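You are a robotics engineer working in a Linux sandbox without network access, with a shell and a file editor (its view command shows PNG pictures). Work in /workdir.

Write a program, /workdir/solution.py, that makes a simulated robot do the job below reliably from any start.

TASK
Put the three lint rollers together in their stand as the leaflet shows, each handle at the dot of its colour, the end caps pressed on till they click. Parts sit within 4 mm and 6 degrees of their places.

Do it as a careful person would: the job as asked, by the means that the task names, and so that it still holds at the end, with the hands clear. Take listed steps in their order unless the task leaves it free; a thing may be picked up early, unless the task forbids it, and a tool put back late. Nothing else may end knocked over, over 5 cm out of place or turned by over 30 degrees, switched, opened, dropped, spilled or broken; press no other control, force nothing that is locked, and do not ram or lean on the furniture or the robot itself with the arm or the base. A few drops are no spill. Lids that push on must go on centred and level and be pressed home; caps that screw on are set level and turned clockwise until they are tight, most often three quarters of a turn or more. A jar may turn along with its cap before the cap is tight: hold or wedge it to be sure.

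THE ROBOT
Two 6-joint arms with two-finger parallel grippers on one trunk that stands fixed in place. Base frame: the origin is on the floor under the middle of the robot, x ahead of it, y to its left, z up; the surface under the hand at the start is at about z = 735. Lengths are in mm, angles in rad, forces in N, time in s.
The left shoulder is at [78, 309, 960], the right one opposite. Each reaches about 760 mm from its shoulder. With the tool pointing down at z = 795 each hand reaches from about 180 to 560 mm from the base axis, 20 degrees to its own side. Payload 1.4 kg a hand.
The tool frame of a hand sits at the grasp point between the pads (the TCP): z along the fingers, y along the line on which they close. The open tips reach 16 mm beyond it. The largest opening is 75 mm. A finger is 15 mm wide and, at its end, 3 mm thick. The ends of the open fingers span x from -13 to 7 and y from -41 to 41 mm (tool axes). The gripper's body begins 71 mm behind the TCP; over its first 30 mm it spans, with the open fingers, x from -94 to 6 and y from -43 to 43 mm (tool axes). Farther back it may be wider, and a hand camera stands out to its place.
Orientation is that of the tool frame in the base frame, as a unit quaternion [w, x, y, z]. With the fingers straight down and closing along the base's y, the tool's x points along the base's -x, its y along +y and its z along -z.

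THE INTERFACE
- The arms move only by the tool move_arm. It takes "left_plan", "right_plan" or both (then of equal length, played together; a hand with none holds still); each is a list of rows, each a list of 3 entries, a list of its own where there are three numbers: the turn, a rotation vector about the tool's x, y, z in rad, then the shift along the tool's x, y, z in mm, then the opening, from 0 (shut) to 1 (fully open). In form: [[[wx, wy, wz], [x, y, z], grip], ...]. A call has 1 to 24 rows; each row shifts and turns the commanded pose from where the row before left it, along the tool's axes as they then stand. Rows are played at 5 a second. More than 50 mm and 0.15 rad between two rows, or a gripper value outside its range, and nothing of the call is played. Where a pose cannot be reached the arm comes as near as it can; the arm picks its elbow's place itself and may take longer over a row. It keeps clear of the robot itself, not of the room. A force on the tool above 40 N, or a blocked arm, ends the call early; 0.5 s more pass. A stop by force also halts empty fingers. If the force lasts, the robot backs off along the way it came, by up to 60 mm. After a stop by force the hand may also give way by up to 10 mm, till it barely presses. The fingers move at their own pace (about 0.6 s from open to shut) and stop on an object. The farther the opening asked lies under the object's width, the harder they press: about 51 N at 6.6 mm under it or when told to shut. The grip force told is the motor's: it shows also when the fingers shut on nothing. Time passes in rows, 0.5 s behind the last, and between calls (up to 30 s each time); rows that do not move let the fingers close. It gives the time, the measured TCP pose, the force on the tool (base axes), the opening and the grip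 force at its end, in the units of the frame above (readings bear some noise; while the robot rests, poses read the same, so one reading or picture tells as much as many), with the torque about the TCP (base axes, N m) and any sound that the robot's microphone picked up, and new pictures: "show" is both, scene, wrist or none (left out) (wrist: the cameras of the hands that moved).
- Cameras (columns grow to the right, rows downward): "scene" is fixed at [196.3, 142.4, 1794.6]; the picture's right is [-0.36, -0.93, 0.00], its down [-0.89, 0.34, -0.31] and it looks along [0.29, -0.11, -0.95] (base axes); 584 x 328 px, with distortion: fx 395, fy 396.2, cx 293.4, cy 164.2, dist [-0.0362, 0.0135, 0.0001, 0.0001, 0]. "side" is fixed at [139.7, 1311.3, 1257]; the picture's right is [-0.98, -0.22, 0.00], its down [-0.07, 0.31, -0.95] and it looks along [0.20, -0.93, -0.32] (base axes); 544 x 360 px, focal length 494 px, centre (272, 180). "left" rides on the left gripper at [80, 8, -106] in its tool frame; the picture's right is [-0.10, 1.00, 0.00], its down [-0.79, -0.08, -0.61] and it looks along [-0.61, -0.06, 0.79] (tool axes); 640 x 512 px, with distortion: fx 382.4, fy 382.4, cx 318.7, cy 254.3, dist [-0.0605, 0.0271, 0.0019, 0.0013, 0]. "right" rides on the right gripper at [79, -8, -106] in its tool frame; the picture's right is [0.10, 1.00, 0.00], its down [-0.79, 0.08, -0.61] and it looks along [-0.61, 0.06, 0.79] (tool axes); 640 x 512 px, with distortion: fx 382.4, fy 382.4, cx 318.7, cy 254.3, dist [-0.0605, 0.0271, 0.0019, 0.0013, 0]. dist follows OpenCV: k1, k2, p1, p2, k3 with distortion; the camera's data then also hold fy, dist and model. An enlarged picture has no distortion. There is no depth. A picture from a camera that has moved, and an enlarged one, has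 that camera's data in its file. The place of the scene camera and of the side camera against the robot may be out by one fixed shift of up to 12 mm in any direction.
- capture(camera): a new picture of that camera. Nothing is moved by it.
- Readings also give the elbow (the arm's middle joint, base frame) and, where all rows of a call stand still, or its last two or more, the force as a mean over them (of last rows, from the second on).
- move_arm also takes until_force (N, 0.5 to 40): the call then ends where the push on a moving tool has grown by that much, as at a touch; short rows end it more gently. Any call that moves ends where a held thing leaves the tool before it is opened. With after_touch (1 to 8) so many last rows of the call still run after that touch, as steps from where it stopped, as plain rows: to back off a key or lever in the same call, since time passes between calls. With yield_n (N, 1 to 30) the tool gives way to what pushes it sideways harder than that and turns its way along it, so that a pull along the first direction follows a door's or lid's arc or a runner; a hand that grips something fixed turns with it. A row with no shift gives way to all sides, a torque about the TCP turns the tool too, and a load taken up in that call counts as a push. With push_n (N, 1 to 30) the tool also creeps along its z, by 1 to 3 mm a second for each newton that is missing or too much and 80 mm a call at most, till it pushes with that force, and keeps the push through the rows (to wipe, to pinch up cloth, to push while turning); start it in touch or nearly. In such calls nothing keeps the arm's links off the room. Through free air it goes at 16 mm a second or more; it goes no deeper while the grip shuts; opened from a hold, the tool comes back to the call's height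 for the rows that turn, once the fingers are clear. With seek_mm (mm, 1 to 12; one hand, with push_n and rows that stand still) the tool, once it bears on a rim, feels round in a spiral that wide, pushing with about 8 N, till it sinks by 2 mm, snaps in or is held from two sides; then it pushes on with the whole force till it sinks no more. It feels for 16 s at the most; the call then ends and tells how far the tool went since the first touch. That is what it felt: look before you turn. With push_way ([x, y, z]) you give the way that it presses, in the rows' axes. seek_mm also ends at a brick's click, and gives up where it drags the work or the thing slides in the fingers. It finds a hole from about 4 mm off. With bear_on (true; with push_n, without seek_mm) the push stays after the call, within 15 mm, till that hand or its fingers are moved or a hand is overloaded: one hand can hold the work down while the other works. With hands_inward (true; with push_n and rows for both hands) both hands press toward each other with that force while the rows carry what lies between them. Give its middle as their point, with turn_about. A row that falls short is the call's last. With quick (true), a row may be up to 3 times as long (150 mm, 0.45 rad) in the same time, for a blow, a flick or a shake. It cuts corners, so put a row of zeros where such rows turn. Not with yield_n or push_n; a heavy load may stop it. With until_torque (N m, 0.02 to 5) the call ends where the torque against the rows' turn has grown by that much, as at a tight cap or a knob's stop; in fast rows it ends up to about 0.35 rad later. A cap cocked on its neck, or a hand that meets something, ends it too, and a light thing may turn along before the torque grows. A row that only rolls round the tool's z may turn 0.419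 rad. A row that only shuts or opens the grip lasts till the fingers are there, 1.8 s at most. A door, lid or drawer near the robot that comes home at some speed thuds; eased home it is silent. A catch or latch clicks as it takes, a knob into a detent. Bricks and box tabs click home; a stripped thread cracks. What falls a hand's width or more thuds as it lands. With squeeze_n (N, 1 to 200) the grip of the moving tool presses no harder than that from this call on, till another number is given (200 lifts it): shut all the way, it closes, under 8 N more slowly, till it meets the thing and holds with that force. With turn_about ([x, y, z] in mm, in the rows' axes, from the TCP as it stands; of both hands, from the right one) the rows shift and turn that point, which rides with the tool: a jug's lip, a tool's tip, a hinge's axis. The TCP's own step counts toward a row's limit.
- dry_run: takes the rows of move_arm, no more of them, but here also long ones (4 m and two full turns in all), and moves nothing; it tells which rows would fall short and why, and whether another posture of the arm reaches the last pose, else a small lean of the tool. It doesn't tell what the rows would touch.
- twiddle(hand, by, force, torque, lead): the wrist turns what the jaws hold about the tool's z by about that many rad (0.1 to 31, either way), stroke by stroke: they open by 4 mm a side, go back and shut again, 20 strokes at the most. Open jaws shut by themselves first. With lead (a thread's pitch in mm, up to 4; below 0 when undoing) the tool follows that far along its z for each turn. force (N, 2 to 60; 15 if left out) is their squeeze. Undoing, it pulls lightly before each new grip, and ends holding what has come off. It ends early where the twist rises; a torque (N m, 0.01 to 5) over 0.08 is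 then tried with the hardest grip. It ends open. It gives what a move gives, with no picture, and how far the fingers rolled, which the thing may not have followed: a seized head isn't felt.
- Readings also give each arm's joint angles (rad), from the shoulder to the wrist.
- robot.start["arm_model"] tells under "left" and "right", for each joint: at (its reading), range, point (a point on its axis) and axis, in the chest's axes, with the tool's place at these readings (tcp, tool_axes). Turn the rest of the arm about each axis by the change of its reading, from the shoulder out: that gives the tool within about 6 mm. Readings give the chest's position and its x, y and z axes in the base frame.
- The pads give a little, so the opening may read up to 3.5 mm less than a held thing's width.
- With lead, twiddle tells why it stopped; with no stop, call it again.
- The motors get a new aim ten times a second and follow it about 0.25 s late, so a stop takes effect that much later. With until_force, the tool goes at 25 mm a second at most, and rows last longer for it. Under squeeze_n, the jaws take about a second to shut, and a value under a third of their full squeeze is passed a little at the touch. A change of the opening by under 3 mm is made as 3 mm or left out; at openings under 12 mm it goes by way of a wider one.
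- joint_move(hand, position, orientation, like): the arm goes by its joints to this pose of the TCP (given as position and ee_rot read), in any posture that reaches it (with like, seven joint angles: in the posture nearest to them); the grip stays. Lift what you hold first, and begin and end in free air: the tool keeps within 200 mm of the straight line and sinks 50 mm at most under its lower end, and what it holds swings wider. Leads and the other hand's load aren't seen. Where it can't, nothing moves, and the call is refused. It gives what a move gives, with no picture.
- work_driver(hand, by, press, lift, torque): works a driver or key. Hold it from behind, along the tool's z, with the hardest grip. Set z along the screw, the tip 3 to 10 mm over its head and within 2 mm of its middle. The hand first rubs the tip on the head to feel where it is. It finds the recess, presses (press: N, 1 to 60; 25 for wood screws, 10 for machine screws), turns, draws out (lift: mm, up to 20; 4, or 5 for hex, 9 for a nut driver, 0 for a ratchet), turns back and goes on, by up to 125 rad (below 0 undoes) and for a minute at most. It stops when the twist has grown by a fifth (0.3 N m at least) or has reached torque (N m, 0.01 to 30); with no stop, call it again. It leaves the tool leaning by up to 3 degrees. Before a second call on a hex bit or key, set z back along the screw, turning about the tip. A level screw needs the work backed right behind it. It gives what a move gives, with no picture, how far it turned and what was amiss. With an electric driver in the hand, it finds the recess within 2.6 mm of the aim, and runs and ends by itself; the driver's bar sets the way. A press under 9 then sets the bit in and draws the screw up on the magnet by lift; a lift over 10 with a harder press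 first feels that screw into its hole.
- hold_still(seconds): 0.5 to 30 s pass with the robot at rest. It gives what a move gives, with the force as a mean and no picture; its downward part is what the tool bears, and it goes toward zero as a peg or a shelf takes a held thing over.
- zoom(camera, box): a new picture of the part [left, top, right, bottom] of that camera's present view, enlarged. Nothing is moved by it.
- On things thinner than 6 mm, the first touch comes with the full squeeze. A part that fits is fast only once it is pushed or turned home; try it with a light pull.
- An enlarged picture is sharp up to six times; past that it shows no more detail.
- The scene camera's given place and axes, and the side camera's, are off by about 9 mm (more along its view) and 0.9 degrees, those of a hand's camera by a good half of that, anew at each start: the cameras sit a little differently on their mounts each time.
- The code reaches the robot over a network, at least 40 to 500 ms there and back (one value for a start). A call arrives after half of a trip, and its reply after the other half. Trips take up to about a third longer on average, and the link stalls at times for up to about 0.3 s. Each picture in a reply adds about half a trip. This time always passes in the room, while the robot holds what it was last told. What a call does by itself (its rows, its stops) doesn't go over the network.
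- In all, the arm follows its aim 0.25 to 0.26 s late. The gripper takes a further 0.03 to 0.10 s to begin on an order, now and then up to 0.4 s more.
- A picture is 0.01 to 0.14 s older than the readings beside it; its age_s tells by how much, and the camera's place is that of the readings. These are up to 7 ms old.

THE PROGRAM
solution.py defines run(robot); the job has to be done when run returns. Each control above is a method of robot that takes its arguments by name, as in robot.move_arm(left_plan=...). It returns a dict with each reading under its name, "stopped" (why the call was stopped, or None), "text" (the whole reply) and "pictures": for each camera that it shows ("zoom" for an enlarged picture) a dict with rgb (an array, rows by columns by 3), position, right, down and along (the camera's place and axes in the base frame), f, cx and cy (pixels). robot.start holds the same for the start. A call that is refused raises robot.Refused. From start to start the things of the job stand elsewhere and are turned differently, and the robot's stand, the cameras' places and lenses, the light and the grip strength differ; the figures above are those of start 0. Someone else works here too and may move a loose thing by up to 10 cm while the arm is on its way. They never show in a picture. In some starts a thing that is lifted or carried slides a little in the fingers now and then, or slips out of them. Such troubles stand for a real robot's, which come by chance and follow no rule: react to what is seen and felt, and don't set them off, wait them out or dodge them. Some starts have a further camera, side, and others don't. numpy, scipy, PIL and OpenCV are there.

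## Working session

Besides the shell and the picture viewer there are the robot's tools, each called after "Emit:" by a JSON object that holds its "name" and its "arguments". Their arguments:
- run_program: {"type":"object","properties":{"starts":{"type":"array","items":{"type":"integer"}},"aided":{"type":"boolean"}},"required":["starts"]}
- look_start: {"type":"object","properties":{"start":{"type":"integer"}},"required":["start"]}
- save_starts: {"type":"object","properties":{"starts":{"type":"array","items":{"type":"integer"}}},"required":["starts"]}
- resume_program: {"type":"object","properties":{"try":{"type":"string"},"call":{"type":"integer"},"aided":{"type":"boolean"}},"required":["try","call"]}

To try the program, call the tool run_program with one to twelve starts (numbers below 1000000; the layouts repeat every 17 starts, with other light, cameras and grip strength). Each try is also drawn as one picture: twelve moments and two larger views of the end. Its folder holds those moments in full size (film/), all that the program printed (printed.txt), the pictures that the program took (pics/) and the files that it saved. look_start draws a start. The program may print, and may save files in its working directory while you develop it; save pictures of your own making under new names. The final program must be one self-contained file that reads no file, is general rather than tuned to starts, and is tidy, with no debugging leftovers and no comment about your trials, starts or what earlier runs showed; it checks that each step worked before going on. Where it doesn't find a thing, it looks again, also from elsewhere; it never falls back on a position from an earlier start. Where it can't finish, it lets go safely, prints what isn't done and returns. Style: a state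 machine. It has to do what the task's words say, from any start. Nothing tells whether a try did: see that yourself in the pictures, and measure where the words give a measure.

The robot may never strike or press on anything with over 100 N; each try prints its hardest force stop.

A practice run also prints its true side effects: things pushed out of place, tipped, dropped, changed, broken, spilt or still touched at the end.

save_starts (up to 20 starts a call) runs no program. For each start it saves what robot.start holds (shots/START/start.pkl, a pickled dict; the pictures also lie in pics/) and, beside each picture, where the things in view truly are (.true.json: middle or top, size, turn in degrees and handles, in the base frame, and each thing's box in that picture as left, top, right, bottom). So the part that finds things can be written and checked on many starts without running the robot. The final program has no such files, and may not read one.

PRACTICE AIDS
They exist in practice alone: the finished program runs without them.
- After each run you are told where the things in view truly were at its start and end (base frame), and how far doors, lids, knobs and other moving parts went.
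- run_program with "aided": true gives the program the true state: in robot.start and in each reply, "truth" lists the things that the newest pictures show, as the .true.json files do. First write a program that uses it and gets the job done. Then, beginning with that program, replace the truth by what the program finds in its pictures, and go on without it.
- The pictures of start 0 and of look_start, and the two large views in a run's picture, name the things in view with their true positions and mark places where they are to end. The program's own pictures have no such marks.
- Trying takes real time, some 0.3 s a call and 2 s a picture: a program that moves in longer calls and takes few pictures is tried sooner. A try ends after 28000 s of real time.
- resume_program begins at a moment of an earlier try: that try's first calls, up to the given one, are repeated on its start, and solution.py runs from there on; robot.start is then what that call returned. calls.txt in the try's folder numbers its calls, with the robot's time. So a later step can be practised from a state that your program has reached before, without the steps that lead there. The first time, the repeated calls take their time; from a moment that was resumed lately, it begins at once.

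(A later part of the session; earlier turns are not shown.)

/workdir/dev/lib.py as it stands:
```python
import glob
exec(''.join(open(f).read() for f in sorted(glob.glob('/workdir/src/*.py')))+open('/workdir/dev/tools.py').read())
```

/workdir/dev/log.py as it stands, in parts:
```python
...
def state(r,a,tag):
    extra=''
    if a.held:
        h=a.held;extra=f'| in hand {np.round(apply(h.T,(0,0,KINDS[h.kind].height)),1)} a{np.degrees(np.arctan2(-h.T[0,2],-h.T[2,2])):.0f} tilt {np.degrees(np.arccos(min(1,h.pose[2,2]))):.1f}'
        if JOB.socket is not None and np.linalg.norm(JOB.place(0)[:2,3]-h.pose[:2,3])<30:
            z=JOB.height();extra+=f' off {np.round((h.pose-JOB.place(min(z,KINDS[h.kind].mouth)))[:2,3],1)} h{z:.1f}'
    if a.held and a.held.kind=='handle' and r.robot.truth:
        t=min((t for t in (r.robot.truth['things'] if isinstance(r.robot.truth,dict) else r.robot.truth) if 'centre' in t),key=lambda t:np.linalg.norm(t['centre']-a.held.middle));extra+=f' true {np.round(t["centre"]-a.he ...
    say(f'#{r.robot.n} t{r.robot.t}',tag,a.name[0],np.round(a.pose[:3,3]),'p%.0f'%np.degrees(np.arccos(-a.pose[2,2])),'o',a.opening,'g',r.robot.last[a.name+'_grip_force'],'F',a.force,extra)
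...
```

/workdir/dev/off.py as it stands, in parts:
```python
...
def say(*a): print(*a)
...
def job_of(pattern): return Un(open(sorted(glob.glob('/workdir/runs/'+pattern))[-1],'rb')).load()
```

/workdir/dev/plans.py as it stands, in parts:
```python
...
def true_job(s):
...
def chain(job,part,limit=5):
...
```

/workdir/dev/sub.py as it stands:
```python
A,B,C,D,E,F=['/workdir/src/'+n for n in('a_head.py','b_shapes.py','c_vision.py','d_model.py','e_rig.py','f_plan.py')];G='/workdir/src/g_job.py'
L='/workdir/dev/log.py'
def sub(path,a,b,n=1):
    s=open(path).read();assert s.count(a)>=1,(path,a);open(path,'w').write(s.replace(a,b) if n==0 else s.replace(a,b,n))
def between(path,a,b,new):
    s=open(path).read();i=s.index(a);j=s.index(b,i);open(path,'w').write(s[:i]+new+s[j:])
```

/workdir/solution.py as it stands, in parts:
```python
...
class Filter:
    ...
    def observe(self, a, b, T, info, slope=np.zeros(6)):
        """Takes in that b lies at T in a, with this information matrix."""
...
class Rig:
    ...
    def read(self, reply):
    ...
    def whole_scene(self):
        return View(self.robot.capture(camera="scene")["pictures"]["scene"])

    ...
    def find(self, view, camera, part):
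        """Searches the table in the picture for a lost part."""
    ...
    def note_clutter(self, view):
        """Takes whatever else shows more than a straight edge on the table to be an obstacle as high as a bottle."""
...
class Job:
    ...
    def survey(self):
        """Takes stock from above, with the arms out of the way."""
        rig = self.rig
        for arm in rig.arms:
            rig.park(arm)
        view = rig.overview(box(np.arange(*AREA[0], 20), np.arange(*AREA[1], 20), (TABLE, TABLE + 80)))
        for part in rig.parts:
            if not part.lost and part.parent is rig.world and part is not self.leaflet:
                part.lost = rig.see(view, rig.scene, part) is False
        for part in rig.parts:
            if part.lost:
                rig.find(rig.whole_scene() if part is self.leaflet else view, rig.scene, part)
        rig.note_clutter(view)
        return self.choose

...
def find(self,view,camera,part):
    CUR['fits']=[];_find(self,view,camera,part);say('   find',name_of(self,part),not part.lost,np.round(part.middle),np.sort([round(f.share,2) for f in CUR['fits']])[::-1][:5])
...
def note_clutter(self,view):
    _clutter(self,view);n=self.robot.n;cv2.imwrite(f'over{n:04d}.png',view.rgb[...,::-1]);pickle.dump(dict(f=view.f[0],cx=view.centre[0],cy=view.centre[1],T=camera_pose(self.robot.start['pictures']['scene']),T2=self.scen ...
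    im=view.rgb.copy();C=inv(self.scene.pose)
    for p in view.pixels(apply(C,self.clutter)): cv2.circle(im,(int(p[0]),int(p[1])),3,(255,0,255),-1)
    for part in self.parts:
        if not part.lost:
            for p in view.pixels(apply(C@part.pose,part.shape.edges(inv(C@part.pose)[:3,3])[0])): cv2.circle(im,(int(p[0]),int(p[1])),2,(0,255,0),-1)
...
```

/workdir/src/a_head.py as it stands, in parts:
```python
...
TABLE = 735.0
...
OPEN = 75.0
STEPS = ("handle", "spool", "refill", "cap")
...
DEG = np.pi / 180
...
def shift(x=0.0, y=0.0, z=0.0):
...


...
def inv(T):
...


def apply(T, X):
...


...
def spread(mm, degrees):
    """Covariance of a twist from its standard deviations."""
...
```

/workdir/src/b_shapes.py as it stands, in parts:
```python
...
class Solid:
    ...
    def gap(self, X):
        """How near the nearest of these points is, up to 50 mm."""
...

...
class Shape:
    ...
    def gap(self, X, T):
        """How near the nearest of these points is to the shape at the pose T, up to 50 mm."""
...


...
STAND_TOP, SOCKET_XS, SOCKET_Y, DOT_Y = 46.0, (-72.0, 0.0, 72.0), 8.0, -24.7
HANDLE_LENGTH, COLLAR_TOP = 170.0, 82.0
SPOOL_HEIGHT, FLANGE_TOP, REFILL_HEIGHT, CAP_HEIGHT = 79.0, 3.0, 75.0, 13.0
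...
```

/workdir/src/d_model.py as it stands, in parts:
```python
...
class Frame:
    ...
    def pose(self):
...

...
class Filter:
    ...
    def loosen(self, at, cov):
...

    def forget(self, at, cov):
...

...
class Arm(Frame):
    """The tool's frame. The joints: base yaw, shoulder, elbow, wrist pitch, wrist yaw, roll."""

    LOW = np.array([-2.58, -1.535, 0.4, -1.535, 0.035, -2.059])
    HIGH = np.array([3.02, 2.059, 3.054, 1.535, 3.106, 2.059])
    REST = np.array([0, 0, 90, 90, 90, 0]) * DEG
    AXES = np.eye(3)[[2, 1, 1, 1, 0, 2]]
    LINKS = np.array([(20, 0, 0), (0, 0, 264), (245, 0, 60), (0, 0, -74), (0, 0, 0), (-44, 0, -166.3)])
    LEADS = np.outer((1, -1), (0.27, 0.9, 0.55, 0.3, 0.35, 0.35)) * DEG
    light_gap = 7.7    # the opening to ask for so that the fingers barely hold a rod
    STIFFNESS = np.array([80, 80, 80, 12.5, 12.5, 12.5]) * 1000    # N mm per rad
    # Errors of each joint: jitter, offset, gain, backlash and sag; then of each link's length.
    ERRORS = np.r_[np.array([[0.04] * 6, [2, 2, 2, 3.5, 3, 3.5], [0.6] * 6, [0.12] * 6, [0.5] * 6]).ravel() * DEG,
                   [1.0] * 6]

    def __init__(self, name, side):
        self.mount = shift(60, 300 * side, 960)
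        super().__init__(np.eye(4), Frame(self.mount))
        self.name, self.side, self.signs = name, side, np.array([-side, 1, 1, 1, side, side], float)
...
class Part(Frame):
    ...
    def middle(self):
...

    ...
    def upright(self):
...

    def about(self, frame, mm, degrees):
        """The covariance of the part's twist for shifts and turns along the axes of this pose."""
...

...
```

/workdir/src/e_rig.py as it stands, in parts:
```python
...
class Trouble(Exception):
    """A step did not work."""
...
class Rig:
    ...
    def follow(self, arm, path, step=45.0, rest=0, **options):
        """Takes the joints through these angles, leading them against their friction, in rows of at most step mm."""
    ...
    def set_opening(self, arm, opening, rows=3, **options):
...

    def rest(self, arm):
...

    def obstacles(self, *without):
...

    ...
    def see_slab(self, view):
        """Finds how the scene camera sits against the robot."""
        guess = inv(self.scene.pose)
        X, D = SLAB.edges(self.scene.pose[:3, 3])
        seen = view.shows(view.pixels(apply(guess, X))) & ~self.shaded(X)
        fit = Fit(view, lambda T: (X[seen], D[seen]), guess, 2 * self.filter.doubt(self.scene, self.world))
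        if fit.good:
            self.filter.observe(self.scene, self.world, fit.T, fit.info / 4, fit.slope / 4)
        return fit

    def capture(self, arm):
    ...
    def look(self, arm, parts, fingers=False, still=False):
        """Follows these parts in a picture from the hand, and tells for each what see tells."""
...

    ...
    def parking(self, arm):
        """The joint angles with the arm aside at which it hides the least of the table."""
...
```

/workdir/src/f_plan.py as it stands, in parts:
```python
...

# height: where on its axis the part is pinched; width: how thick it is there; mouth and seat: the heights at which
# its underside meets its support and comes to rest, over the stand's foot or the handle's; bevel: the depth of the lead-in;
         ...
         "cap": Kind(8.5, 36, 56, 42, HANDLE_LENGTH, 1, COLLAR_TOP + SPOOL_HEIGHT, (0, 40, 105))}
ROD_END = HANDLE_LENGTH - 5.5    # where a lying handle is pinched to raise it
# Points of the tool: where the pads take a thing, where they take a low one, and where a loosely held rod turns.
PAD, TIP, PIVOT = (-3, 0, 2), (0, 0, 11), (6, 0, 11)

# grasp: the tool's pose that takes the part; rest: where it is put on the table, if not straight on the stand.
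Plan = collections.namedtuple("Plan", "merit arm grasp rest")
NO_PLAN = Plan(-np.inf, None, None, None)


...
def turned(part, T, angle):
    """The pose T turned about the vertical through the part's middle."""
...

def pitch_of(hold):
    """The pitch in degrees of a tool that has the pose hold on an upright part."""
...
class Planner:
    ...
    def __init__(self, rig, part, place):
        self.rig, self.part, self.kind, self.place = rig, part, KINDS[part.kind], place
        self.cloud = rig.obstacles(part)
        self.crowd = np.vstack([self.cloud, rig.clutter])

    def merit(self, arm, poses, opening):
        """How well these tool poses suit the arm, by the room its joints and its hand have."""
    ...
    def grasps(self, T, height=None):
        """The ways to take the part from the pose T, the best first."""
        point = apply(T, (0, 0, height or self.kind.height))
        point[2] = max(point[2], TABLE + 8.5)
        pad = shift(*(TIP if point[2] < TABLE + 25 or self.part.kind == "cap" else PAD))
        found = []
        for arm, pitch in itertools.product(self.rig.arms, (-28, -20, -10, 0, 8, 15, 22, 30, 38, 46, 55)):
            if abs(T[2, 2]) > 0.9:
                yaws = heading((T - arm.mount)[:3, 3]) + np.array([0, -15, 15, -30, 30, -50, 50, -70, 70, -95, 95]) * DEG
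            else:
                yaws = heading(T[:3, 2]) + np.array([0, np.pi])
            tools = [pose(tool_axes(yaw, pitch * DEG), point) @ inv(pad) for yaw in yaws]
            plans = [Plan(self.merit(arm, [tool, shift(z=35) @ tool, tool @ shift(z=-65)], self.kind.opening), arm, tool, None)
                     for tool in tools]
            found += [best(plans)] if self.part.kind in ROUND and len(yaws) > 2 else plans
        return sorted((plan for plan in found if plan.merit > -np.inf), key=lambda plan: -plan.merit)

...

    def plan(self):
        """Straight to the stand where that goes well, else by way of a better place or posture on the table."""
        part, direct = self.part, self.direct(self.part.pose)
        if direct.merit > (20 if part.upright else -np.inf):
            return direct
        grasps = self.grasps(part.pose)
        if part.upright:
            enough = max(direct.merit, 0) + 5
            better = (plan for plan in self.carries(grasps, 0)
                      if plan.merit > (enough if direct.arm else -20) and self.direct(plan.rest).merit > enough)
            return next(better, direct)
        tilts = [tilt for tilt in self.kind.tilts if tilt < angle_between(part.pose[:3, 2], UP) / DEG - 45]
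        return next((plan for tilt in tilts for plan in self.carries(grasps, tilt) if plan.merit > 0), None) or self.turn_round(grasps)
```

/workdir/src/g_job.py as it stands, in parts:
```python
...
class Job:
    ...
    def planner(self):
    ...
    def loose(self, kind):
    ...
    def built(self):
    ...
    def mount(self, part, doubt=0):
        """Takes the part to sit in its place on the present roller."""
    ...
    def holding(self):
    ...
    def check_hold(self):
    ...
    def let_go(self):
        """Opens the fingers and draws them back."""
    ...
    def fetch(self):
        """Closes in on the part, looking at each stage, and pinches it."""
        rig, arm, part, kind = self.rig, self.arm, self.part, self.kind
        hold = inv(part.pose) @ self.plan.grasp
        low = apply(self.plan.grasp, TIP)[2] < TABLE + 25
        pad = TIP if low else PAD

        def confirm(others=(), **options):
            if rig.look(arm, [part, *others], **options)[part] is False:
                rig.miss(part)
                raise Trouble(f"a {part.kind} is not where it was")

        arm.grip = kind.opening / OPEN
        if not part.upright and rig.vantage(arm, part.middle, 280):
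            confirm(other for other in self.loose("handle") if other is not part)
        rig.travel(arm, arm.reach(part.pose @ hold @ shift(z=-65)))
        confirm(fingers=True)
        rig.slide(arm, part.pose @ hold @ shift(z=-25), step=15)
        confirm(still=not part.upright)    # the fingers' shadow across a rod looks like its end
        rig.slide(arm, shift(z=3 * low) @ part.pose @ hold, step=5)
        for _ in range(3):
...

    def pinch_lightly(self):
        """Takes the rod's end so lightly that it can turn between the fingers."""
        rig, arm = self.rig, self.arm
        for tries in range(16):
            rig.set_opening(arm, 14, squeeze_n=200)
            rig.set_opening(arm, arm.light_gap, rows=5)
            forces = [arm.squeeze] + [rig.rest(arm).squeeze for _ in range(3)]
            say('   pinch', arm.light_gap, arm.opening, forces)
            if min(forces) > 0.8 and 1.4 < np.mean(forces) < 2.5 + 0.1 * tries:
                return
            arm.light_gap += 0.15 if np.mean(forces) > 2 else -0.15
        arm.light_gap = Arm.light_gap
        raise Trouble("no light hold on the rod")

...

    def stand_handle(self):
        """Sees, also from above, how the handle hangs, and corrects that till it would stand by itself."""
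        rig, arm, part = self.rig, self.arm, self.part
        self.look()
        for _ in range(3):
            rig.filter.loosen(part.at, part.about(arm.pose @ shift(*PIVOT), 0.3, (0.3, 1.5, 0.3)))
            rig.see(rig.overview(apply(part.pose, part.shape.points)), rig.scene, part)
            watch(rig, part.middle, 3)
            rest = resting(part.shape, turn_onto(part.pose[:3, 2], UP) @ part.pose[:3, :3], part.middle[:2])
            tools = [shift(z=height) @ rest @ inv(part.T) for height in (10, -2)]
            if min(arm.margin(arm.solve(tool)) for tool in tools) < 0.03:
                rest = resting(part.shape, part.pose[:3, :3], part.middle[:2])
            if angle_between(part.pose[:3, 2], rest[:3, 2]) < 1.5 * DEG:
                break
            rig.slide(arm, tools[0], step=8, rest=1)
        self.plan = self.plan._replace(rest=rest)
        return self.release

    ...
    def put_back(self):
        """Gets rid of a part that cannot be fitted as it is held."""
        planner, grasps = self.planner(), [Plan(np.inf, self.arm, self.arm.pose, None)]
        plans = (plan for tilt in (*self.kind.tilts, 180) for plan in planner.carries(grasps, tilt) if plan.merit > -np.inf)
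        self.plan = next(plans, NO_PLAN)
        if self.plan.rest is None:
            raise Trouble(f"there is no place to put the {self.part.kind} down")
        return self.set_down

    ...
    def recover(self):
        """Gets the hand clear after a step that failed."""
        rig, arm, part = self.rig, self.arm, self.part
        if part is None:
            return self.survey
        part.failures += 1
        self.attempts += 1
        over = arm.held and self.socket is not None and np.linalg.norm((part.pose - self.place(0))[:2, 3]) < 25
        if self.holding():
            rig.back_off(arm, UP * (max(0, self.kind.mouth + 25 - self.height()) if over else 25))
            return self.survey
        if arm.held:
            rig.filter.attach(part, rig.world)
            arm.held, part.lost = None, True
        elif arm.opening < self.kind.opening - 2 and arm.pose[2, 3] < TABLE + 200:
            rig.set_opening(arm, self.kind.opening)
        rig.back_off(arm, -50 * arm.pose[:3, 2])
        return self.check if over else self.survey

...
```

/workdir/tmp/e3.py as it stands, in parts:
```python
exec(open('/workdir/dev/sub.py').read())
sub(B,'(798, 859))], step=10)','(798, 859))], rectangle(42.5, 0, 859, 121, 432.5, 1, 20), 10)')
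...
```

```bash
cd /workdir; cat tmp/t16.py; cat dev/off.py dev/plans.py dev/surv.py dev/show.sh dev/ctx.sh; cat tmp/t5.py; nproc; df -h . | tail -1
```

```text
exec(open('/workdir/dev/off.py').read())
cams=pickle.load(open('/workdir/tmp/cams.pkl','rb'))
class R: Refused=KeyError
for run,(C,pic) in cams.items():
    r=R();r.start=pickle.load(open(f'/workdir/runs/{run}/first.pkl','rb'));fresh=Rig(r);X=np.array([350,150,735.])
    rig=Un(open(sorted(glob.glob(f'/workdir/runs/{run}/job*_choose.pkl'))[0],'rb')).load().rig
    for a,b in zip(rig.arms,fresh.arms): a.q=b.q;a.correct(0)
    truth=r.start['truth'];truth=truth['things'] if isinstance(truth,dict) else truth
    def err(): return np.array([min((p.middle-t['centre'] for t in truth if true_pose(t)[0]==p.kind),key=np.linalg.norm) for p in (rig.parts[0],rig.parts[2],rig.parts[8])]).ravel().round(0)
    e=err();f=rig.see_slab(View(pic));print(run,f.good,f.count,round(f.share,2),round(f.support,2),round(f.surprise),e[:2],err())
exec(open('/workdir/dev/lib.py').read())
def say(*a): print(*a)
def watch(*a): pass
class Un(pickle.Unpickler):
    def persistent_load(s,i): return None if i=='spy' else SHAPES[i[1:]] if i[0]=='S' else globals()[i[1:]]
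    def find_class(s,m,n): return globals()[n] if n in('Plan','Job','Rig','Filter','Frame','Arm','Part','View') else super().find_class(m,n)
def job_of(pattern): return Un(open(sorted(glob.glob('/workdir/runs/'+pattern))[-1],'rb')).load()
# offline: plan every part of every layout from the true poses, in order
exec(open('/workdir/dev/off.py').read())
def true_job(s):
    class R: Refused=KeyError
    r=R();r.start=pickle.load(open(f'/workdir/shots/{s}/start.pkl','rb'));job=Job(r);rig=job.rig;seen={}
    for f in glob.glob(f'/workdir/shots/{s}/pics/*.true.json'):
        for t in json.load(open(f))['things']: seen[(t['name'],tuple(t['centre']))]=t
    other=[]
    for t in seen.values():
        k,T=true_pose(t)
        if 'lint roller leaflet' in t['name']: k,T='leaflet',pose(rot((t['yaw']+90)*DEG*UP),[*t['centre'][:2],735])
        if k is None:
            if 'leaflet' not in t['name']: other.append(box(*[np.linspace(c-e/2,c+e/2,4) for c,e in zip(t['centre'],np.minimum(t['size'],60))]))
            continue
        p=[p for p in rig.parts if p.kind==k and p.lost][0];p.T=T;p.lost=False
        if k!='leaflet': rig.sightings+=[p.middle,p.pose[:3,3]]
    rig.clutter=np.vstack(other+[np.zeros((0,3))]);return job
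def chain(job,part,limit=5):
    txt=''
    for n in range(limit):
        pl=job.planner();p=pl.plan()
        if p.arm is None: return txt+'NONE'+str(part.middle[:2].astype(int)),False
        txt+=f'{p.arm.name[0]}{p.merit:.0f}/p{np.degrees(np.arctan2(-p.grasp[2,0],-p.grasp[2,2])):.0f}'
        if p.rest is None and part.upright: return txt,True
        if p.rest is None:
            _,h,q=pl.raising(p.arm,p.grasp,part.pose,.1);T=p.arm.at_joints(q[-1])@h;part.T=resting(part.shape,T[:3,:3],T[:2,3]);txt+='^%.0f'%pitch_of(inv(h))
        else:
            rest=p.rest;axis=UP*np.round(rest[2,2]) if abs(rest[2,2])>0.5 else rest[:3,2]*(1,1,abs(rest[2,2])<0.12)
            txt+='>' if abs(rest[2,2]-part.pose[2,2])<.1 else f'/t{np.degrees(np.arccos(min(1,rest[2,2]))):.0f}>'
            part.T=resting(part.shape,turn_onto(rest[:3,2],axis)@rest[:3,:3],apply(rest,part.shape.centre)[:2])
    return txt+'LOOP',False
def layout(s,drop=None,rng=None):
    job=true_job(s);rig=job.rig;out=[];t=time.time()
    for step,kind in enumerate(STEPS):
        parts=sorted([p for p in job.loose(kind) if not p.lost],key=lambda p:np.linalg.norm(p.middle-job.stand.middle))
        for k,part in enumerate(parts):
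            if len(job.rollers[k])!=step: continue
            job.part,job.socket=part,k
            if drop is None: out.append(chain(job,part)[0])
            elif kind==drop and k==s%3:
                home=part.middle[:2]
                for n in range(4):
                    tilt,roll,_=RESTS[kind][0 if kind=='handle' else 1 if n%4 or kind!='cap' else 2]
                    while True:
                        spot=home+rng.random()*(job.stand.middle[:2]-home)+rng.normal(0,70,2)
                        part.T=resting(part.shape,rot(rng.uniform(0,6.3)*UP)@rot([0,tilt*DEG,0])@rot(roll*DEG*UP),spot)
                        if part.shape.gap(rig.obstacles(part),part.T)>1 and spot[0]>170: break
                    out.append(chain(job,part)[0]+' |')
            part.T=job.place(KINDS[kind].seat);job.rollers[k].append(part)
    print(s,f'{time.time()-t:.0f}s',' '.join(out),flush=True)
if __name__=='__main__':
    drop=sys.argv[1] if sys.argv[1] in STEPS else None
    for s in map(int,sys.argv[1+bool(drop):]): layout(s,drop,np.random.default_rng(s))
# offline: the first survey of these runs again, against the truth
exec(open('/workdir/dev/off.py').read())
for run in sys.argv[1:]:
    d='/workdir/runs/'+run;f=sorted(glob.glob(d+'/over*.png'))[0];m=pickle.load(open(f[:-3]+'pkl','rb'))
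    old=Un(open(sorted(glob.glob(d+'/job*_choose.pkl'))[0],'rb')).load()
    class R: Refused=KeyError
    r=R();r.start=pickle.load(open(d+'/first.pkl','rb'));job=Job(r);rig=job.rig;t0=time.time()
    for a,b in zip(rig.arms,old.rig.arms): a.q=b.q;a.correct(0)
    view=View({'rgb':np.ascontiguousarray(cv2.imread(f)[...,::-1]),'f':m['f'],'cx':m['cx'],'cy':m['cy']})
    truth=r.start['truth'];truth=truth['things'] if isinstance(truth,dict) else truth
    out=run
    for p in rig.parts:
        rig.find(View(r.start['pictures']['scene']) if p.kind=='leaflet' else view,rig.scene,p)
        if p.kind=='leaflet': out+=' L' if not p.lost else ' noL';continue
        e=min(np.linalg.norm(t['centre']-p.middle) for t in truth if true_pose(t)[0]==p.kind)
        out+=f' {p.kind[0]}'+('LOST' if p.lost else f'{e:.0f}' if e<40 else f'WRONG{p.middle.astype(int)}')
    print(out,f'{time.time()-t0:.0f}s',flush=True)
#!/bin/bash
# show.sh [run] : condensed log
d=${1:-$(ls -d /workdir/runs/* | tail -1)}; [ -d "$d" ] || d=$(ls -d /workdir/runs/$1* | tail -1)
grep -v -E "^ +v[0-9]+ \w+ True \[[^]]*\] \[ *-?[0-9.]+ +-?[0-9.]+ +-?[0-9.]+ +-?[0-9.]+ +-?[0-9.]+ +-?[0-9.]+ *\]$" $d/dev.txt | grep -v "^   find" | tr -s ' ' | sed 's/; the commanded pose now.*//' | cut -c1-175
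#!/bin/bash
# ctx.sh run from to : condensed log between call numbers
bash /workdir/dev/show.sh $1 | awk -v a=$2 -v b=$3 '{if (match($0,/^ ?#[0-9]+/)) {s=substr($0,RSTART,RLENGTH); gsub(/[ #]/,"",s); n=s+0} if (n>=a && n<=b) print}' | grep -v pinch | sed -E 's/ F \[[^]]*\]//; s/ t[0-9.]+ / /' | cut -c1-${4:-150}
import re,glob,sys,numpy as np
rows=[]
for f in sorted(sum((glob.glob(f'runs/{p}*/dev.txt') for p in sys.argv[1:]),[])):
    L=open(f).read().split('\n')
    for i,l in enumerate(L):
        if 'RAISE_HANDLE' in l:
            F=eval(L[i-1][L[i-1].index('['):]) if 'pinch' in L[i-1] else [0]
            a0=int(re.search(r' a(-?\d+) ',l)[1]);hand=re.search(r'in hand \[(.*?)\]',l)[1].split()
            res='?'
            for m in L[i+1:i+14]:
                if 'TROUBLE' in m: res=m[13:40];break
                if 'watch' in m: res='a'+re.search(r' a(-?\d+) tilt (\S+)',m)[1]+' tilt '+re.search(r' a(-?\d+) tilt (\S+)',m)[2];break
            rows.append((round(np.mean(F),2),min(F),a0,f.split('/')[1],res,re.search(r' o (\S+)',l)[1]))
rows.sort()
print(len(rows))
for lo,hi in ((0,1.7),(1.7,2),(2,2.3),(2.3,2.6),(2.6,2.9),(2.9,9)):
    r=[x for x in rows if lo<=x[0]<hi];print(lo,hi,len(r),'slips',[(x[2],x[3][4:]) for x in r if 'slip' in x[4]],'odd',[(x[0],x[2],x[3],x[4]) for x in r if 'slip' not in x[4] and not(x[4][0]=='a' and x[4][1].isdigit() and float(x[4].split()[-1])<6)])
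2
/dev/vda        252G   15G   67G  18% /
```

```bash
cd /workdir; cp -r src tmp/bak7; cat dev/lib.py | head -40; cat > tmp/e1.py <<'EOF'
exec(open('/workdir/dev/sub.py').read())
sub(E,"""            self.filter.observe(self.scene, self.world, fit.T, fit.info / 4, fit.slope / 4)
        return fit
""","""            self.filter.observe(self.scene, self.world, fit.T, fit.info / 4, fit.slope / 4)
""")
sub(G,"""        for part in rig.parts:
            if part.lost:
                rig.find(rig.whole_scene() if part is self.leaflet else view, rig.scene, part)
        rig.note_clutter(view)
""","""        for part in rig.parts:
            if part.lost:
                rig.find(rig.whole_scene() if part is self.leaflet else view, rig.scene, part)
        if not any(arm.calibrated for arm in rig.arms):
            rig.see_slab(rig.whole_scene())
        rig.note_clutter(view)
""")
EOF
python3 tmp/e1.py
cat > dev/build.py <<'EOF'
import sys,glob,os,re
os.chdir('/workdir')
s=''.join(open(f).read() for f in sorted(glob.glob('src/*.py')))
if not sys.argv[1:]: s=re.sub(r'(?m)^ *(say|watch)\(.*\n','',s)
for f in sys.argv[1:]: s+='\n\n'+open(f).read()
compile(s,'solution.py','exec')
open('solution.py','w').write(s);print(len(s.splitlines()),'lines')
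EOF
python3 dev/build.py; grep -n "say\|watch\|tw(" solution.py; python3 tmp/t5.py 037 038 039 04 | cut -c1-900
```

```text
import glob
exec(''.join(open(f).read() for f in sorted(glob.glob('/workdir/src/*.py')))+open('/workdir/dev/tools.py').read())
1819 lines
127
0 1.7 21 slips [(111, 'start51'), (104, 'start29'), (97, 'start0')] odd [(np.float64(1.5), 98, '041_start32', 'a46 tilt 6.9'), (np.float64(1.58), 105, '040_start27', 'a47 tilt 6.9'), (np.float64(1.68), 112, '041_start0', 'a46 tilt 6.1')]
1.7 2 31 slips [(104, 'start23'), (90, 'start33'), (121, 'start102'), (120, 'start99'), (111, 'start0'), (105, 'start26')] odd [(np.float64(1.8), 112, '040_start27', 'a47 tilt 7.0'), (np.float64(1.82), 98, '037_start22', 'a handle has not come up wi'), (np.float64(1.83), 136, '037_start28', 'a handle has not come up wi')]
2 2.3 28 slips [(112, 'start45'), (105, 'start26'), (80, 'start22'), (90, 'start47'), (95, 'start23')] odd [(np.float64(2.08), 90, '046_start33', 'a47 tilt 6.9'), (np.float64(2.15), 106, '040_start20', 'a45 tilt 6.0'), (np.float64(2.22), 119, '037_start28', 'a handle has not come up wi'), (np.float64(2.22), 90, '040_start0', 'a47 tilt 7.3'), (np.float64(2.25), 90, '046_start90', 'a49 tilt 8.5')]
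2.3 2.6 34 slips [(98, 'start33'), (112, 'start0')] odd [(np.float64(2.3), 105, '041_start20', 'a48 tilt 8.2'), (np.float64(2.3), 105, '046_start102', 'a46 tilt 6.5'), (np.float64(2.35), 88, '040_start26', 'a63 tilt 23.6'), (np.float64(2.4), 90, '046_start47', 'a46 tilt 6.8'), (np.float64(2.4), 111, '041_start33', 'a49 tilt 8.7'), (np.float64(2.4), 112, '041_start20', 'a72 tilt 32.9'), (np.float64(2.42), 111, '046_start99', 'a50 tilt 9.9'), (np.float64(2.45), 120, '037_start28', 'a handle has not come up wi'), (np.float64(2.47), 111, '041_start32', 'a46 tilt 7.0'), (np.float64(2.47), 112, '041_start31', 'a47 tilt 6.6'), (np.float64(2.52), 98, '037_start19', 'a handle has not come up wi'), (np.float64(2.52), 90, '041_start33', 'a60 tilt 20.5'), (np.float64(2.58), 105, '041_start41', 'a48 tilt 8.1'), (np.float64(2.58), 112, '041_start45', 'a47 tilt 6.8')]
2.6 2.9 11 slips [] odd [(np.float64(2.65), 120, '041_start31', 'a51 tilt 10.9'), (np.float64(2.72), 112, '046_start48', 'a49 tilt 8.8'), (np.float64(2.75), 108, '040_start20', 'a51 tilt 12.2'), (np.float64(2.75), 80, '046_start99', 'a48 tilt 8.3'), (np.float64(2.78), 112, '046_start33', 'a69 tilt 29.2'), (np.float64(2.82), 112, '040_start21', 'a46 tilt 6.3'), (np.float64(2.88), 104, '046_start45', 'a58 tilt 18.1')]
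2.9 9 2 slips [] odd [(np.float64(2.92), 120, '040_start25', 'a73 tilt 32.9'), (np.float64(2.95), 120, '046_start99', 'a76 tilt 36.3')]
```

```bash
cd /workdir; grep -h -B7 "RAISE_HANDLE" runs/046_start99/dev.txt runs/046_start33/dev.txt runs/046_start45/dev.txt | grep -E "pinch|RAISE" | cut -c1-100; ls runs/046_start99 | grep -v -E "^(v[0-9]|job|map|over)"; tail -5 runs/046_start99/printed.txt
```

```text
   pinch 7.70 7.60 [3.2, 3.3, 3.0, 2.6]
   pinch 7.85 7.60 [2.9, 2.1, 2.5, 2.2]
#47 t66.2 RAISE_HANDLE handle2 l [452. 295. 754.] p22 o 7.60 g 2.20 F [ 0.  -0.4  0.8] | in hand [22
   pinch 7.85 8.10 [1.2, 0.8, 0.5, 0.5]
   pinch 7.70 8.50 [1.5, 2.0, 1.6, 2.1]
#108 t146.1 RAISE_HANDLE handle1 l [449. 362. 753.] p29 o 8.50 g 2.10 F [-0.5 -0.3  3.2] | in hand [
   pinch 7.70 8.10 [0.6, 0.2, 0.7, 0.1]
   pinch 7.55 8.20 [0.1, 0.1, 0.1, 0.0]
   pinch 7.40 7.30 [5.1, 5.1, 4.7, 4.6]
   pinch 7.55 7.50 [3.8, 4.7, 3.9, 4.3]
   pinch 7.70 7.60 [2.8, 3.4, 3.0, 3.3]
   pinch 7.85 7.60 [3.0, 3.5, 2.7, 3.0]
   pinch 8.00 7.60 [2.7, 3.1, 3.3, 2.7]
#170 t232.3 RAISE_HANDLE handle1 l [448. 359. 753.] p30 o 7.60 g 2.70 F [-1.1  0.   3.4] | in hand [
   pinch 7.40 7.90 [0.2, 0.0, 0.8, 1.5]
   pinch 7.25 8.10 [0.0, 0.1, 0.1, 0.1]
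   pinch 7.10 8.10 [0.0, 0.1, 0.1, 0.1]
   pinch 6.95 7.30 [6.6, 6.3, 6.6, 6.4]
   pinch 7.10 7.50 [4.9, 4.5, 4.1, 3.9]
   pinch 7.25 7.60 [3.7, 3.0, 3.7, 3.5]
   pinch 7.40 7.60 [3.1, 2.9, 2.5, 2.5]
#315 t439.5 RAISE_HANDLE handle0 l [417. 434. 754.] p10 o 7.60 g 2.50 F [-0.2  0.3  0. ] | in hand [
   pinch 7.70 7.80 [0.2, 0.1, 0.0, 0.4]
   pinch 7.55 7.80 [0.4, 0.1, 0.2, 0.1]
   pinch 7.40 7.80 [2.2, 0.8, 0.6, 0.7]
   pinch 7.25 7.40 [39.0, 13.2, 0.0, 3.7]
   pinch 7.40 7.40 [2.7, 2.5, 3.2, 2.7]
#130 t186.4 RAISE_HANDLE handle1 l [420. 412. 756.] p22 o 7.40 g 2.70 F [-0.5  0.3  0.1] | in hand [
   pinch 7.40 7.40 [3.2, 3.7, 3.7, 3.7]
   pinch 7.55 7.40 [3.3, 2.8, 2.7, 2.8]
   pinch 7.70 7.80 [2.4, 2.0, 2.0, 1.9]
#242 t348.8 RAISE_HANDLE handle2 l [415. 464. 754.] p0 o 7.80 g 1.90 F [ 0.7 -0.2 -0.4] | in hand [2
   pinch 7.70 7.60 [2.7, 2.4, 2.5, 2.5]
   pinch 7.85 7.60 [2.4, 2.6, 2.5, 2.2]
#95 t179.4 RAISE_HANDLE handle0 l [ 332. -130.  754.] p15 o 7.60 g 2.20 F [-0.5 -0.2  0.4] | in hand
   pinch 7.85 8.00 [1.0, 0.9, 1.1, 1.1]
   pinch 7.70 8.00 [0.4, 1.0, 0.5, 1.0]
   pinch 7.55 8.00 [0.8, 0.1, 0.3, 0.4]
   pinch 7.40 7.60 [3.8, 3.3, 3.1, 3.5]
   pinch 7.55 7.60 [3.2, 2.5, 3.1, 2.7]
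#174 t310.6 RAISE_HANDLE handle2 l [402. 404. 753.] p14 o 7.60 g 2.70 F [0.8 1.2 0.7] | in hand [21.
   pinch 7.55 7.80 [2.1, 2.1, 1.2, 2.3]
#231 t404.4 RAISE_HANDLE handle1 l [427. 466. 754.] p30 o 7.80 g 2.30 F [-0.4 -0.6  0.3] | in hand [
calls.txt
dev.txt
film
film.png
first.pkl
pics
printed.txt
solution.py
Trouble: the handle has slipped out of the fingers
Trouble: the handle is not where it was put
All three rollers are together in their stand.
```

```bash
cd /workdir; grep -A14 "#170 .*RAISE_HANDLE" runs/046_start99/dev.txt | cut -c1-330;  grep -A9 "#130 .*RAISE_HANDLE" runs/046_start33/dev.txt | cut -c1-330; grep -A9 "#242 .*RAISE_HANDLE" runs/046_start33/dev.txt | cut -c1-330;grep -A9 "#95 .*RAISE_HANDLE" runs/046_start45/dev.txt | cut -c1-330
```

```text
#170 t232.3 RAISE_HANDLE handle1 l [448. 359. 753.] p30 o 7.60 g 2.70 F [-1.1  0.   3.4] | in hand [21.1 -0.  -1.5] a120 tilt 90.1 true [-2.7 -9.4 -0. ]
#173 t243.1 STAND_HANDLE handle1 l [330. 370. 921.] p40 o 6.80 g 53.90 F [ 1.2 -0.4 -0.7] | in hand [21.  -0.  23.7] a40 tilt 0.2 true [-42.   -4.7  13. ]
     v174 handle1 True [51 0.85 u0.13 s29] [66 0.90 u0.52 s18] [-1.5 81.3 12.1 29.6  0.5  0.3]
     v0 handle1 True [147 0.88 u0.62 s61] [151 0.91 u0.80 s13] [-0.2 19.7  8.6  5.5 -0.  14.9]
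#175 t243.1   watch l [330. 370. 921.] p40 o 6.80 g 53.90 F [ 1.2 -0.4 -0.7] | in hand [27.1  0.7 17. ] a76 tilt 36.3 true [-1.1 -8.1  0.8]
#175 t243.1 RELEASE handle1 l [330. 370. 921.] p40 o 6.80 g 53.90 F [ 1.2 -0.4 -0.7] | in hand [27.1  0.7 17. ] a76 tilt 36.3 true [-1.1 -8.1  0.8]
#176 t246.3   watch l [329. 370. 879.] p39 o 6.80 g 54.00 F [-0.4 -1.1  1.5] | in hand [27.1  0.7 17. ] a76 tilt 37.1 true [-0.8 -8.4  2.1]
     v179 handle1 False [33 0.26 u0.04 s9] [32 0.22 u0.01 s8] [ -2.2 -52.5  -0.2  -0.    0.   -0.2]
!!!! TROUBLE the handle is not where it was put
#179 t249.7 RECOVER handle1 l [290. 374. 924.] p40 o 23.80 g 0.10 F [ 1.4  0.3 -1. ] 
#181 t253.2 SURVEY handle1 l [269. 377. 955.] p40 o 27.80 g 0.20 F [ 1.1  0.  -1.5] 
     v0 stand0 True [215 0.93 u0.69 s0] [-0.1 -0.   0.1 -0.1  0.  -0. ]
     v0 handle0 True [176 0.92 u0.79 s0] [-0.  -0.1 -0.1 -0.   0.   0. ]
     v0 spool0 True [124 0.96 u0.87 s1] [ 0.  -0.1 -0.  -0.1  0.1 -3.3]
     v0 spool1 True [115 0.89 u0.66 s2] [-0.1 -0.1 -0.1 -0.2  0.1 -5.9]
#130 t186.4 RAISE_HANDLE handle1 l [420. 412. 756.] p22 o 7.40 g 2.70 F [-0.5  0.3  0.1] | in hand [20.9  0.3  4.8] a112 tilt 90.3 true [22.5 -0.1  0.2]
#133 t196.2 STAND_HANDLE handle1 l [300. 402. 918.] p40 o 7.00 g 55.80 F [ 1.1 -0.1 -0.3] | in hand [16.6  0.3 23.2] a40 tilt 0.5 true [-45.5  -4.3  44.2]
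     v134 handle1 False [45 0.48 u0.00 s3] [49 0.52 u0.00 s1] [-0.1  8.3 -2.6  1.4 -0.3 -0.1]
     v0 handle1 False [28 0.18 u0.03 s12] [36 0.29 u0.03 s14] [13.9 47.2  5.7 13.8 -4.2 -2.2]
#135 t196.2   watch l [300. 402. 918.] p40 o 7.00 g 55.80 F [ 1.1 -0.1 -0.3] | in hand [23.4 -0.5 19.5] a69 tilt 29.2 true [-11.3  -1.   38.8]
#135 t196.2 RELEASE handle1 l [300. 402. 918.] p40 o 7.00 g 55.80 F [ 1.1 -0.1 -0.3] | in hand [23.4 -0.5 19.5] a69 tilt 29.2 true [-11.3  -1.   38.8]
#136 t200.3   watch l [299. 402. 885.] p39 o 7.00 g 55.60 F [ 1.7 -0.2  0.3] | in hand [23.4 -0.5 19.5] a69 tilt 30.1 true [-10.4  -0.3  39.1]
     v139 handle1 False [26 0.21 u0.01 s14] [35 0.34 u0.05 s16] [55.6 -7.1  1.6  0.  -0.5 -6.1]
!!!! TROUBLE the handle is not where it was put
#139 t203.7 RECOVER handle1 l [261. 399. 931.] p40 o 24.20 g 0.10 F [ 0.3  0.1 -1.2] 
#242 t348.8 RAISE_HANDLE handle2 l [415. 464. 754.] p0 o 7.80 g 1.90 F [ 0.7 -0.2 -0.4] | in hand [23.8 -0.  10.4] a90 tilt 90.3 true [23.3  1.2  0.1]
#245 t358.6 STAND_HANDLE handle2 l [289. 467. 918.] p40 o 7.00 g 55.60 F [0.9 1.7 0.9] | in hand [17.9 -0.  24.3] a40 tilt 0.3 true [19.7  0.8 -4.6]
     v246 handle2 True [89 0.99 u0.93 s8] [  0.    7.4  -1.7   2.9   0.3 -10.6]
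     v0 handle2 True [165 0.96 u0.58 s13] [-2.9  5.2 -1.8  3.7  0.9 -0.4]
#247 t358.6   watch l [289. 466. 917.] p40 o 7.00 g 55.60 F [0.9 1.7 0.9] | in hand [17.7 -0.1 28.6] a47 tilt 6.9 true [23.3  2.2 -0.7]
     v0 handle2 True [136 0.84 u0.58 s1] [ 0.2 -0.4  0.1  0.  -0.   0.3]
#249 t360.4   watch l [277. 465. 918.] p47 o 7.00 g 55.90 F [ 1.8  0.3 -0.7] | in hand [17.6 -0.1 28.8] a47 tilt 0.1 true [23.5  2.2 -0.4]
#249 t360.4 RELEASE handle2 l [277. 465. 918.] p47 o 7.00 g 55.90 F [ 1.8  0.3 -0.7] | in hand [17.6 -0.1 28.8] a47 tilt 0.1 true [23.5  2.2 -0.4]
#250 t362.0   watch l [278. 466. 908.] p47 o 7.00 g 55.80 F [-0.7  0.3  4.1] | in hand [17.6 -0.1 28.8] a47 tilt 0.1 true [22.3  2.2 -0.3]
     v253 handle2 True [107 0.99 u0.95 s7] [ 1.5 -0.8  0.2  0.1 -0.9 -0.5]
#95 t179.4 RAISE_HANDLE handle0 l [ 332. -130.  754.] p15 o 7.60 g 2.20 F [-0.5 -0.2  0.4] | in hand [22.7  0.2  4.7] a105 tilt 90.1 true [ 5.1 -2.5 -0. ]
#98 t191.0 STAND_HANDLE handle0 l [266. -26. 916.] p39 o 6.70 g 56.40 F [ 1.7 -2.1 -0.9] | in hand [18.7  0.1 23.5] a40 tilt 0.7 true [ 3.7 -0.7 -2.9]
     v99 handle0 True [82 0.96 u0.87 s9] [ -1.    8.   -1.6   3.    0.7 -11.4]
#100 t191.0   watch l [266. -26. 916.] p39 o 6.70 g 56.40 F [ 1.7 -2.1 -0.9] | in hand [20.3  0.1 24.5] a43 tilt 3.8 true [ 5.9 -3.4 -1.2]
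#102 t194.1   watch l [262. -19. 915.] p42 o 6.70 g 57.00 F [ 0.6 -2.7 -0.5] | in hand [20.3  0.1 24.5] a43 tilt 0.8 true [ 5.5 -3.6 -1. ]
#102 t194.1 RELEASE handle0 l [262. -19. 915.] p42 o 6.70 g 57.00 F [ 0.6 -2.7 -0.5] | in hand [20.3  0.1 24.5] a43 tilt 0.8 true [ 5.5 -3.6 -1. ]
#103 t196.1   watch l [262. -20. 908.] p44 o 6.70 g 57.10 F [ 0.4 -0.3  2.9] | in hand [20.3  0.1 24.5] a43 tilt 0.4 true [ 6.1 -3.4 -1. ]
     v106 handle0 True [87 0.99 u0.92 s1] [-0.2 -0.6 -0.  -0.1  0.3 -0.3]
#106 t199.7 CHOOSE handle0 l [241.  12. 951.] p44 o 23.80 g 0.00 F [ 0.7 -1.7  0.7] 
   plan handle0 [264. -22. 820.] 47.29 left pitch 15 yaw -88  cpu 1.89
```

```bash
cd /workdir; cat > tmp/e2.py <<'EOF'
exec(open('/workdir/dev/sub.py').read())
between(G,"    def pinch_lightly(self):","    def stand_handle(self):",'''    def squeeze(self):
        """Four readings of the grip force."""
        return [self.arm.squeeze] + [self.rig.rest(self.arm).squeeze for _ in range(3)]

    def pinch_lightly(self):
        """Takes the rod's end so lightly that it can turn between the fingers."""
        rig, arm = self.rig, self.arm
        for tries in range(16):
            rig.set_opening(arm, 14, squeeze_n=200)
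            rig.set_opening(arm, arm.light_gap, rows=5)
            forces = self.squeeze()
            say('   pinch', arm.light_gap, arm.opening, forces)
            if min(forces) > 0.8 and -0.5 < np.mean(forces) - arm.light_force < 0.5 + 0.07 * tries:
                return
            arm.light_gap += 0.15 * np.sign(np.mean(forces) - arm.light_force)
        arm.light_gap = Arm.light_gap
        raise Trouble("no light hold on the rod")

    def raise_handle(self):
        """Lifts the rod's end, so that the handle's weight turns it between the fingers; then grips it and turns it upright."""
        rig, arm, part = self.rig, self.arm, self.part
        start, hold, way = arm.q, part.T, self.planner().raising(arm, arm.pose, part.pose, 0.05)
        if not way:
            self.let_go()
            raise Trouble("a handle cannot be raised where it lies")
        raising, hanging, standing = way
        rig.follow(arm, raising, step=12, rest=1)
        part.T = hanging
        rig.filter.forget(part.at, part.about(arm.pose @ shift(*PIVOT), (2, 0.5, 2), (1.5, 5, 2)) + spread((0, 0, 3), (0, 0, 4)))
        hangs = rig.look(arm, [part])[part] and pitch_of(inv(part.T)) < pitch_of(inv(hanging)) + 16
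        if not hangs and np.mean(self.squeeze()) > 1.2:
            rig.follow(arm, raising[-2::-1] + [start], step=12, rest=1)
            part.T, arm.light_force = hold, max(arm.light_force - 0.3, 1.5)
            self.let_go()
            raise Trouble("a handle did not turn between the fingers")
        rig.set_opening(arm, 0, rows=5, squeeze_n=200)
        rig.filter.loosen(part.at, part.about(arm.pose @ shift(*PIVOT), (1, 0.5, 1), (1.5, 3, 2)) + spread(0, (0, 0, 3)))
        self.plan = self.plan._replace(rest=part.pose)
        if not self.holding():
            arm.light_force = min(arm.light_force + 0.25, 2.7)
        self.check_hold()
        rig.follow(arm, standing, step=12, rest=1)
        return self.stand_handle

''')
sub(D,"    light_gap = 7.7    # the opening to ask for so that the fingers barely hold a rod\n","    light_gap, light_force = 7.7, 2.0    # the opening to ask for, and the grip force, at which the fingers barely hold a rod\n")
EOF
python3 tmp/e2.py
cat > tmp/t20.py <<'EOF'
exec(open('/workdir/dev/off.py').read())
job=job_of('046_start46/job0310_recover.pkl');rig=job.rig
for p in rig.parts: print(p.kind,p.lost,np.round(p.middle))
print(job.stand.pose, job.part.middle)
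for a in rig.arms: a.home=rig.parking(a)
pl=job.planner();k=pl.kind
for h,o in ((54,50),(54,36),(68,50),(68,36),(74,36)):
    pl.kind=k._replace(height=h,opening=o);g=pl.grasps(job.part.pose);print(h,o,[(p.arm.name,round(p.merit),round(pitch_of(inv(job.part.pose)@p.grasp))) for p in g])
EOF
python3 tmp/t20.py
```

```text
stand False [368. 222. 758.]
leaflet False [593. 223. 866.]
handle False [376. 221. 828.]
handle False [385. 292. 828.]
handle False [367. 150. 828.]
spool False [376. 221. 865.]
spool False [309. 286. 774.]
spool False [385. 293. 865.]
refill False [480. -20. 773.]
refill False [374.   0. 773.]
refill False [376. -85. 772.]
cap False [297. -29. 742.]
cap False [323.  86. 741.]
cap False [234. -98. 742.]
[[ -0.13   0.99   0.   367.88]
 [ -0.99  -0.13  -0.   221.68]
 [ -0.    -0.     1.   735.22]
 [  0.     0.     0.     1.  ]] [309.3  286.03 774.48]
54 50 []
54 36 []
68 50 [('right', 32, 46), ('right', 31, 55), ('left', 30, -20), ('left', 29, -28), ('left', 26, 0), ('left', 26, 38), ('left', 26, -10), ('left', 26, 30), ('left', 25, 8), ('left', 24, 15), ('left', 22, 22), ('right', 18, 38), ('left', 14, 46)]
68 36 [('right', 33, 46), ('right', 31, 55), ('left', 29, 0), ('left', 28, -20), ('left', 27, -28), ('left', 27, 8), ('left', 27, -10), ('left', 26, 30), ('left', 26, 22), ('left', 25, 15), ('left', 24, 38), ('right', 24, 38), ('left', 14, 46)]
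74 36 [('right', 37, 46), ('left', 36, -20), ('left', 34, -10), ('left', 34, 0), ('right', 33, 55), ('left', 33, 8), ('left', 32, -28), ('left', 29, 38), ('left', 29, 15), ('left', 29, 30), ('left', 28, 22), ('right', 27, 38), ('left', 21, 46)]
```

```bash
cd /workdir; cat > tmp/e3.py <<'EOF'
exec(open('/workdir/dev/sub.py').read())
between(F,"# height: where on its axis","ROD_END =",'''# pinches: where on its axis the part is taken and how far the fingers are opened for that, then the same where room is short;
# width: how thick it is there; mouth and seat: the heights at which its underside meets its support and comes to rest,
# over the stand's foot or the handle's; bevel: the depth of the lead-in;
# tilts: by how many degrees it may lean when it is let go on the table, so that it falls onto its foot (a cap: or its edge).
Kind = collections.namedtuple("Kind", "pinches width squeeze mouth bevel seat tilts")
KINDS = {"handle": Kind([(140, 28), (155, 20), (110, 20)], 8, 200, STAND_TOP, 4, 8, (0,)),
         "spool": Kind([(54, 50), (68, 38)], 23, 22, HANDLE_LENGTH, 1, COLLAR_TOP, (0, 10, 18)),
         "refill": Kind([(48, 62), (63, 51)], 38, 12, COLLAR_TOP + SPOOL_HEIGHT, 1, COLLAR_TOP + FLANGE_TOP, (0, 10, 18)),
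         "cap": Kind([(8.5, 56), (8.5, 47)], 36, 42, HANDLE_LENGTH, 1, COLLAR_TOP + SPOOL_HEIGHT, (0, 40, 105))}
''')
sub(F,'''# grasp: the tool's pose that takes the part; rest: where it is put on the table, if not straight on the stand.
Plan = collections.namedtuple("Plan", "merit arm grasp rest")
NO_PLAN = Plan(-np.inf, None, None, None)
''','''# grasp and opening: how the tool takes the part; rest: where it is put on the table, if not straight on the stand.
Plan = collections.namedtuple("Plan", "merit arm grasp opening rest", defaults=(None, None, OPEN, None))
NO_PLAN = Plan(-np.inf)
''')
sub(F,'''        self.crowd = np.vstack([self.cloud, rig.clutter])
''','''        self.crowd = np.vstack([self.cloud, rig.clutter])
        self.pinch, self.opening = self.kind.pinches[0]
''')
sub(F,"point = apply(T, (0, 0, height or self.kind.height))","point = apply(T, (0, 0, height or self.pinch))")
sub(F,'''tool @ shift(z=-65)], self.kind.opening), arm, tool, None)
''','''tool @ shift(z=-65)], self.opening), arm, tool, self.opening)
''')
sub(F,'''    def plan(self):
        """Straight''','''    def plan(self):
        """The plan with the first of the part's pinches for which there is one."""
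        for self.pinch, self.opening in self.kind.pinches:
            plan = self.way()
            if plan.merit > -np.inf:
                return plan
        return NO_PLAN

    def way(self):
        """Straight''')
sub(G,"        rig, arm, part, kind = self.rig, self.arm, self.part, self.kind\n        hold = inv","        rig, arm, part, kind = self.rig, self.arm, self.part, self.kind\n        hold = inv")
sub(G,"arm.grip = kind.opening / OPEN","arm.grip = self.plan.opening / OPEN")
sub(G,"[Plan(np.inf, self.arm, self.arm.pose, None)]","[Plan(np.inf, self.arm, self.arm.pose)]")
sub(G,'''        elif arm.opening < self.kind.opening - 2 and arm.pose[2, 3] < TABLE + 200:
            rig.set_opening(arm, self.kind.opening)''','''        elif arm.opening < self.kind.width + 9 and arm.pose[2, 3] < TABLE + 200:
            rig.set_opening(arm, self.kind.width + 12)''')
sub(L,"KINDS[h.kind].height","KINDS[h.kind].pinches[0][0]")
EOF
python3 tmp/e3.py; grep -n "kind.opening\|kind.height" src/*.py
cat > tmp/t21.py <<'EOF'
# Monte Carlo of moves by the other person
exec(open('/workdir/dev/plans.py').read().split("if __name__")[0])
for seed in range(int(sys.argv[1]),int(sys.argv[2])):
    rng=np.random.default_rng(seed);job=true_job(seed%17);rig=job.rig
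    order=[(kind,k,p) for kind in STEPS for k,p in enumerate(sorted([p for p in job.loose(kind) if not p.lost],key=lambda p:np.linalg.norm(p.middle-job.stand.middle)))]
    if len(order)<12: continue
    when=rng.integers(12) if rng.random()<.5 else rng.integers(3)
    for kind,k,part in order[:when]:
        job.part,job.socket=part,k;job.mount(part);job.rollers[k].append(part)
    thing=job.stand if rng.random()<.5 else order[when][2];T0=thing.T;group=job.built() if thing is job.stand else [thing]
    cloud=np.vstack([rig.obstacles(*group),rig.clutter])
    for _ in range(300):
        a=rng.uniform(0,6.3);thing.T=T0;thing.T=shift(*rng.uniform(40,100)*np.array([np.cos(a),np.sin(a)]))@turned(thing,T0,rng.uniform(-20,20)*DEG)
        g=thing.shape.gap(cloud,thing.T)
        if 4<g<14 and thing.middle[0]>200: break
    else: continue
    out=[];t=time.time()
    for n,(kind,k,part) in enumerate(order):
        if n<when: continue
        job.part,job.socket=part,k
        if part is thing or thing.shape.gap(apply(part.pose,part.shape.cloud),thing.T)<40: out.append(kind[0]+':'+chain(job,part)[0])
        job.mount(part);job.rollers[k].append(part)
    print(seed,when,thing.kind,f'{g:.0f} {time.time()-t:.0f}s',' '.join(out),flush=True)
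EOF
(OMP_NUM_THREADS=1 timeout 560 python3 tmp/t21.py 0 100 > tmp/mc0.txt 2>&1 &  OMP_NUM_THREADS=1 timeout 560 python3 tmp/t21.py 100 200 > tmp/mc1.txt 2>&1; wait); cat tmp/mc?.txt | wc -l; grep -h -E "NONE|LOOP|Error" tmp/mc?.txt
```

```text
174
16 2 stand 12 11s r:r19/p8>l45/p15 r:NONE[259 272]
21 1 handle 5 1s h:NONE[447 485]
22 7 stand 9 10s r:r38/p46 c:NONE[307 109]
23 1 stand 12 1s h:NONE[410 512]
67 6 refill 10 6s r:NONE[275 124]
108 2 stand 9 5s c:NONE[355 261]
118 1 stand 9 12s s:r45/p30 r:l28/p22 r:l38/p38 c:r34/p38 c:NONE[212  41]
125 0 stand 4 1s h:NONE[385 457]
130 4 stand 10 18s r:r43/p30 c:NONE[294 121] c:l18/p-28>l38/p15
169 6 stand 5 4s c:r32/p38 c:NONE[212  41]
178 0 stand 5 1s h:NONE[457 295]
185 10 stand 4 7s c:NONE[327  29]
199 2 stand 10 10s r:l42/p15 c:NONE[297  78]
```

```bash
cd /workdir; python3 dev/build.py dev/log.py
```

```text
2013 lines
```

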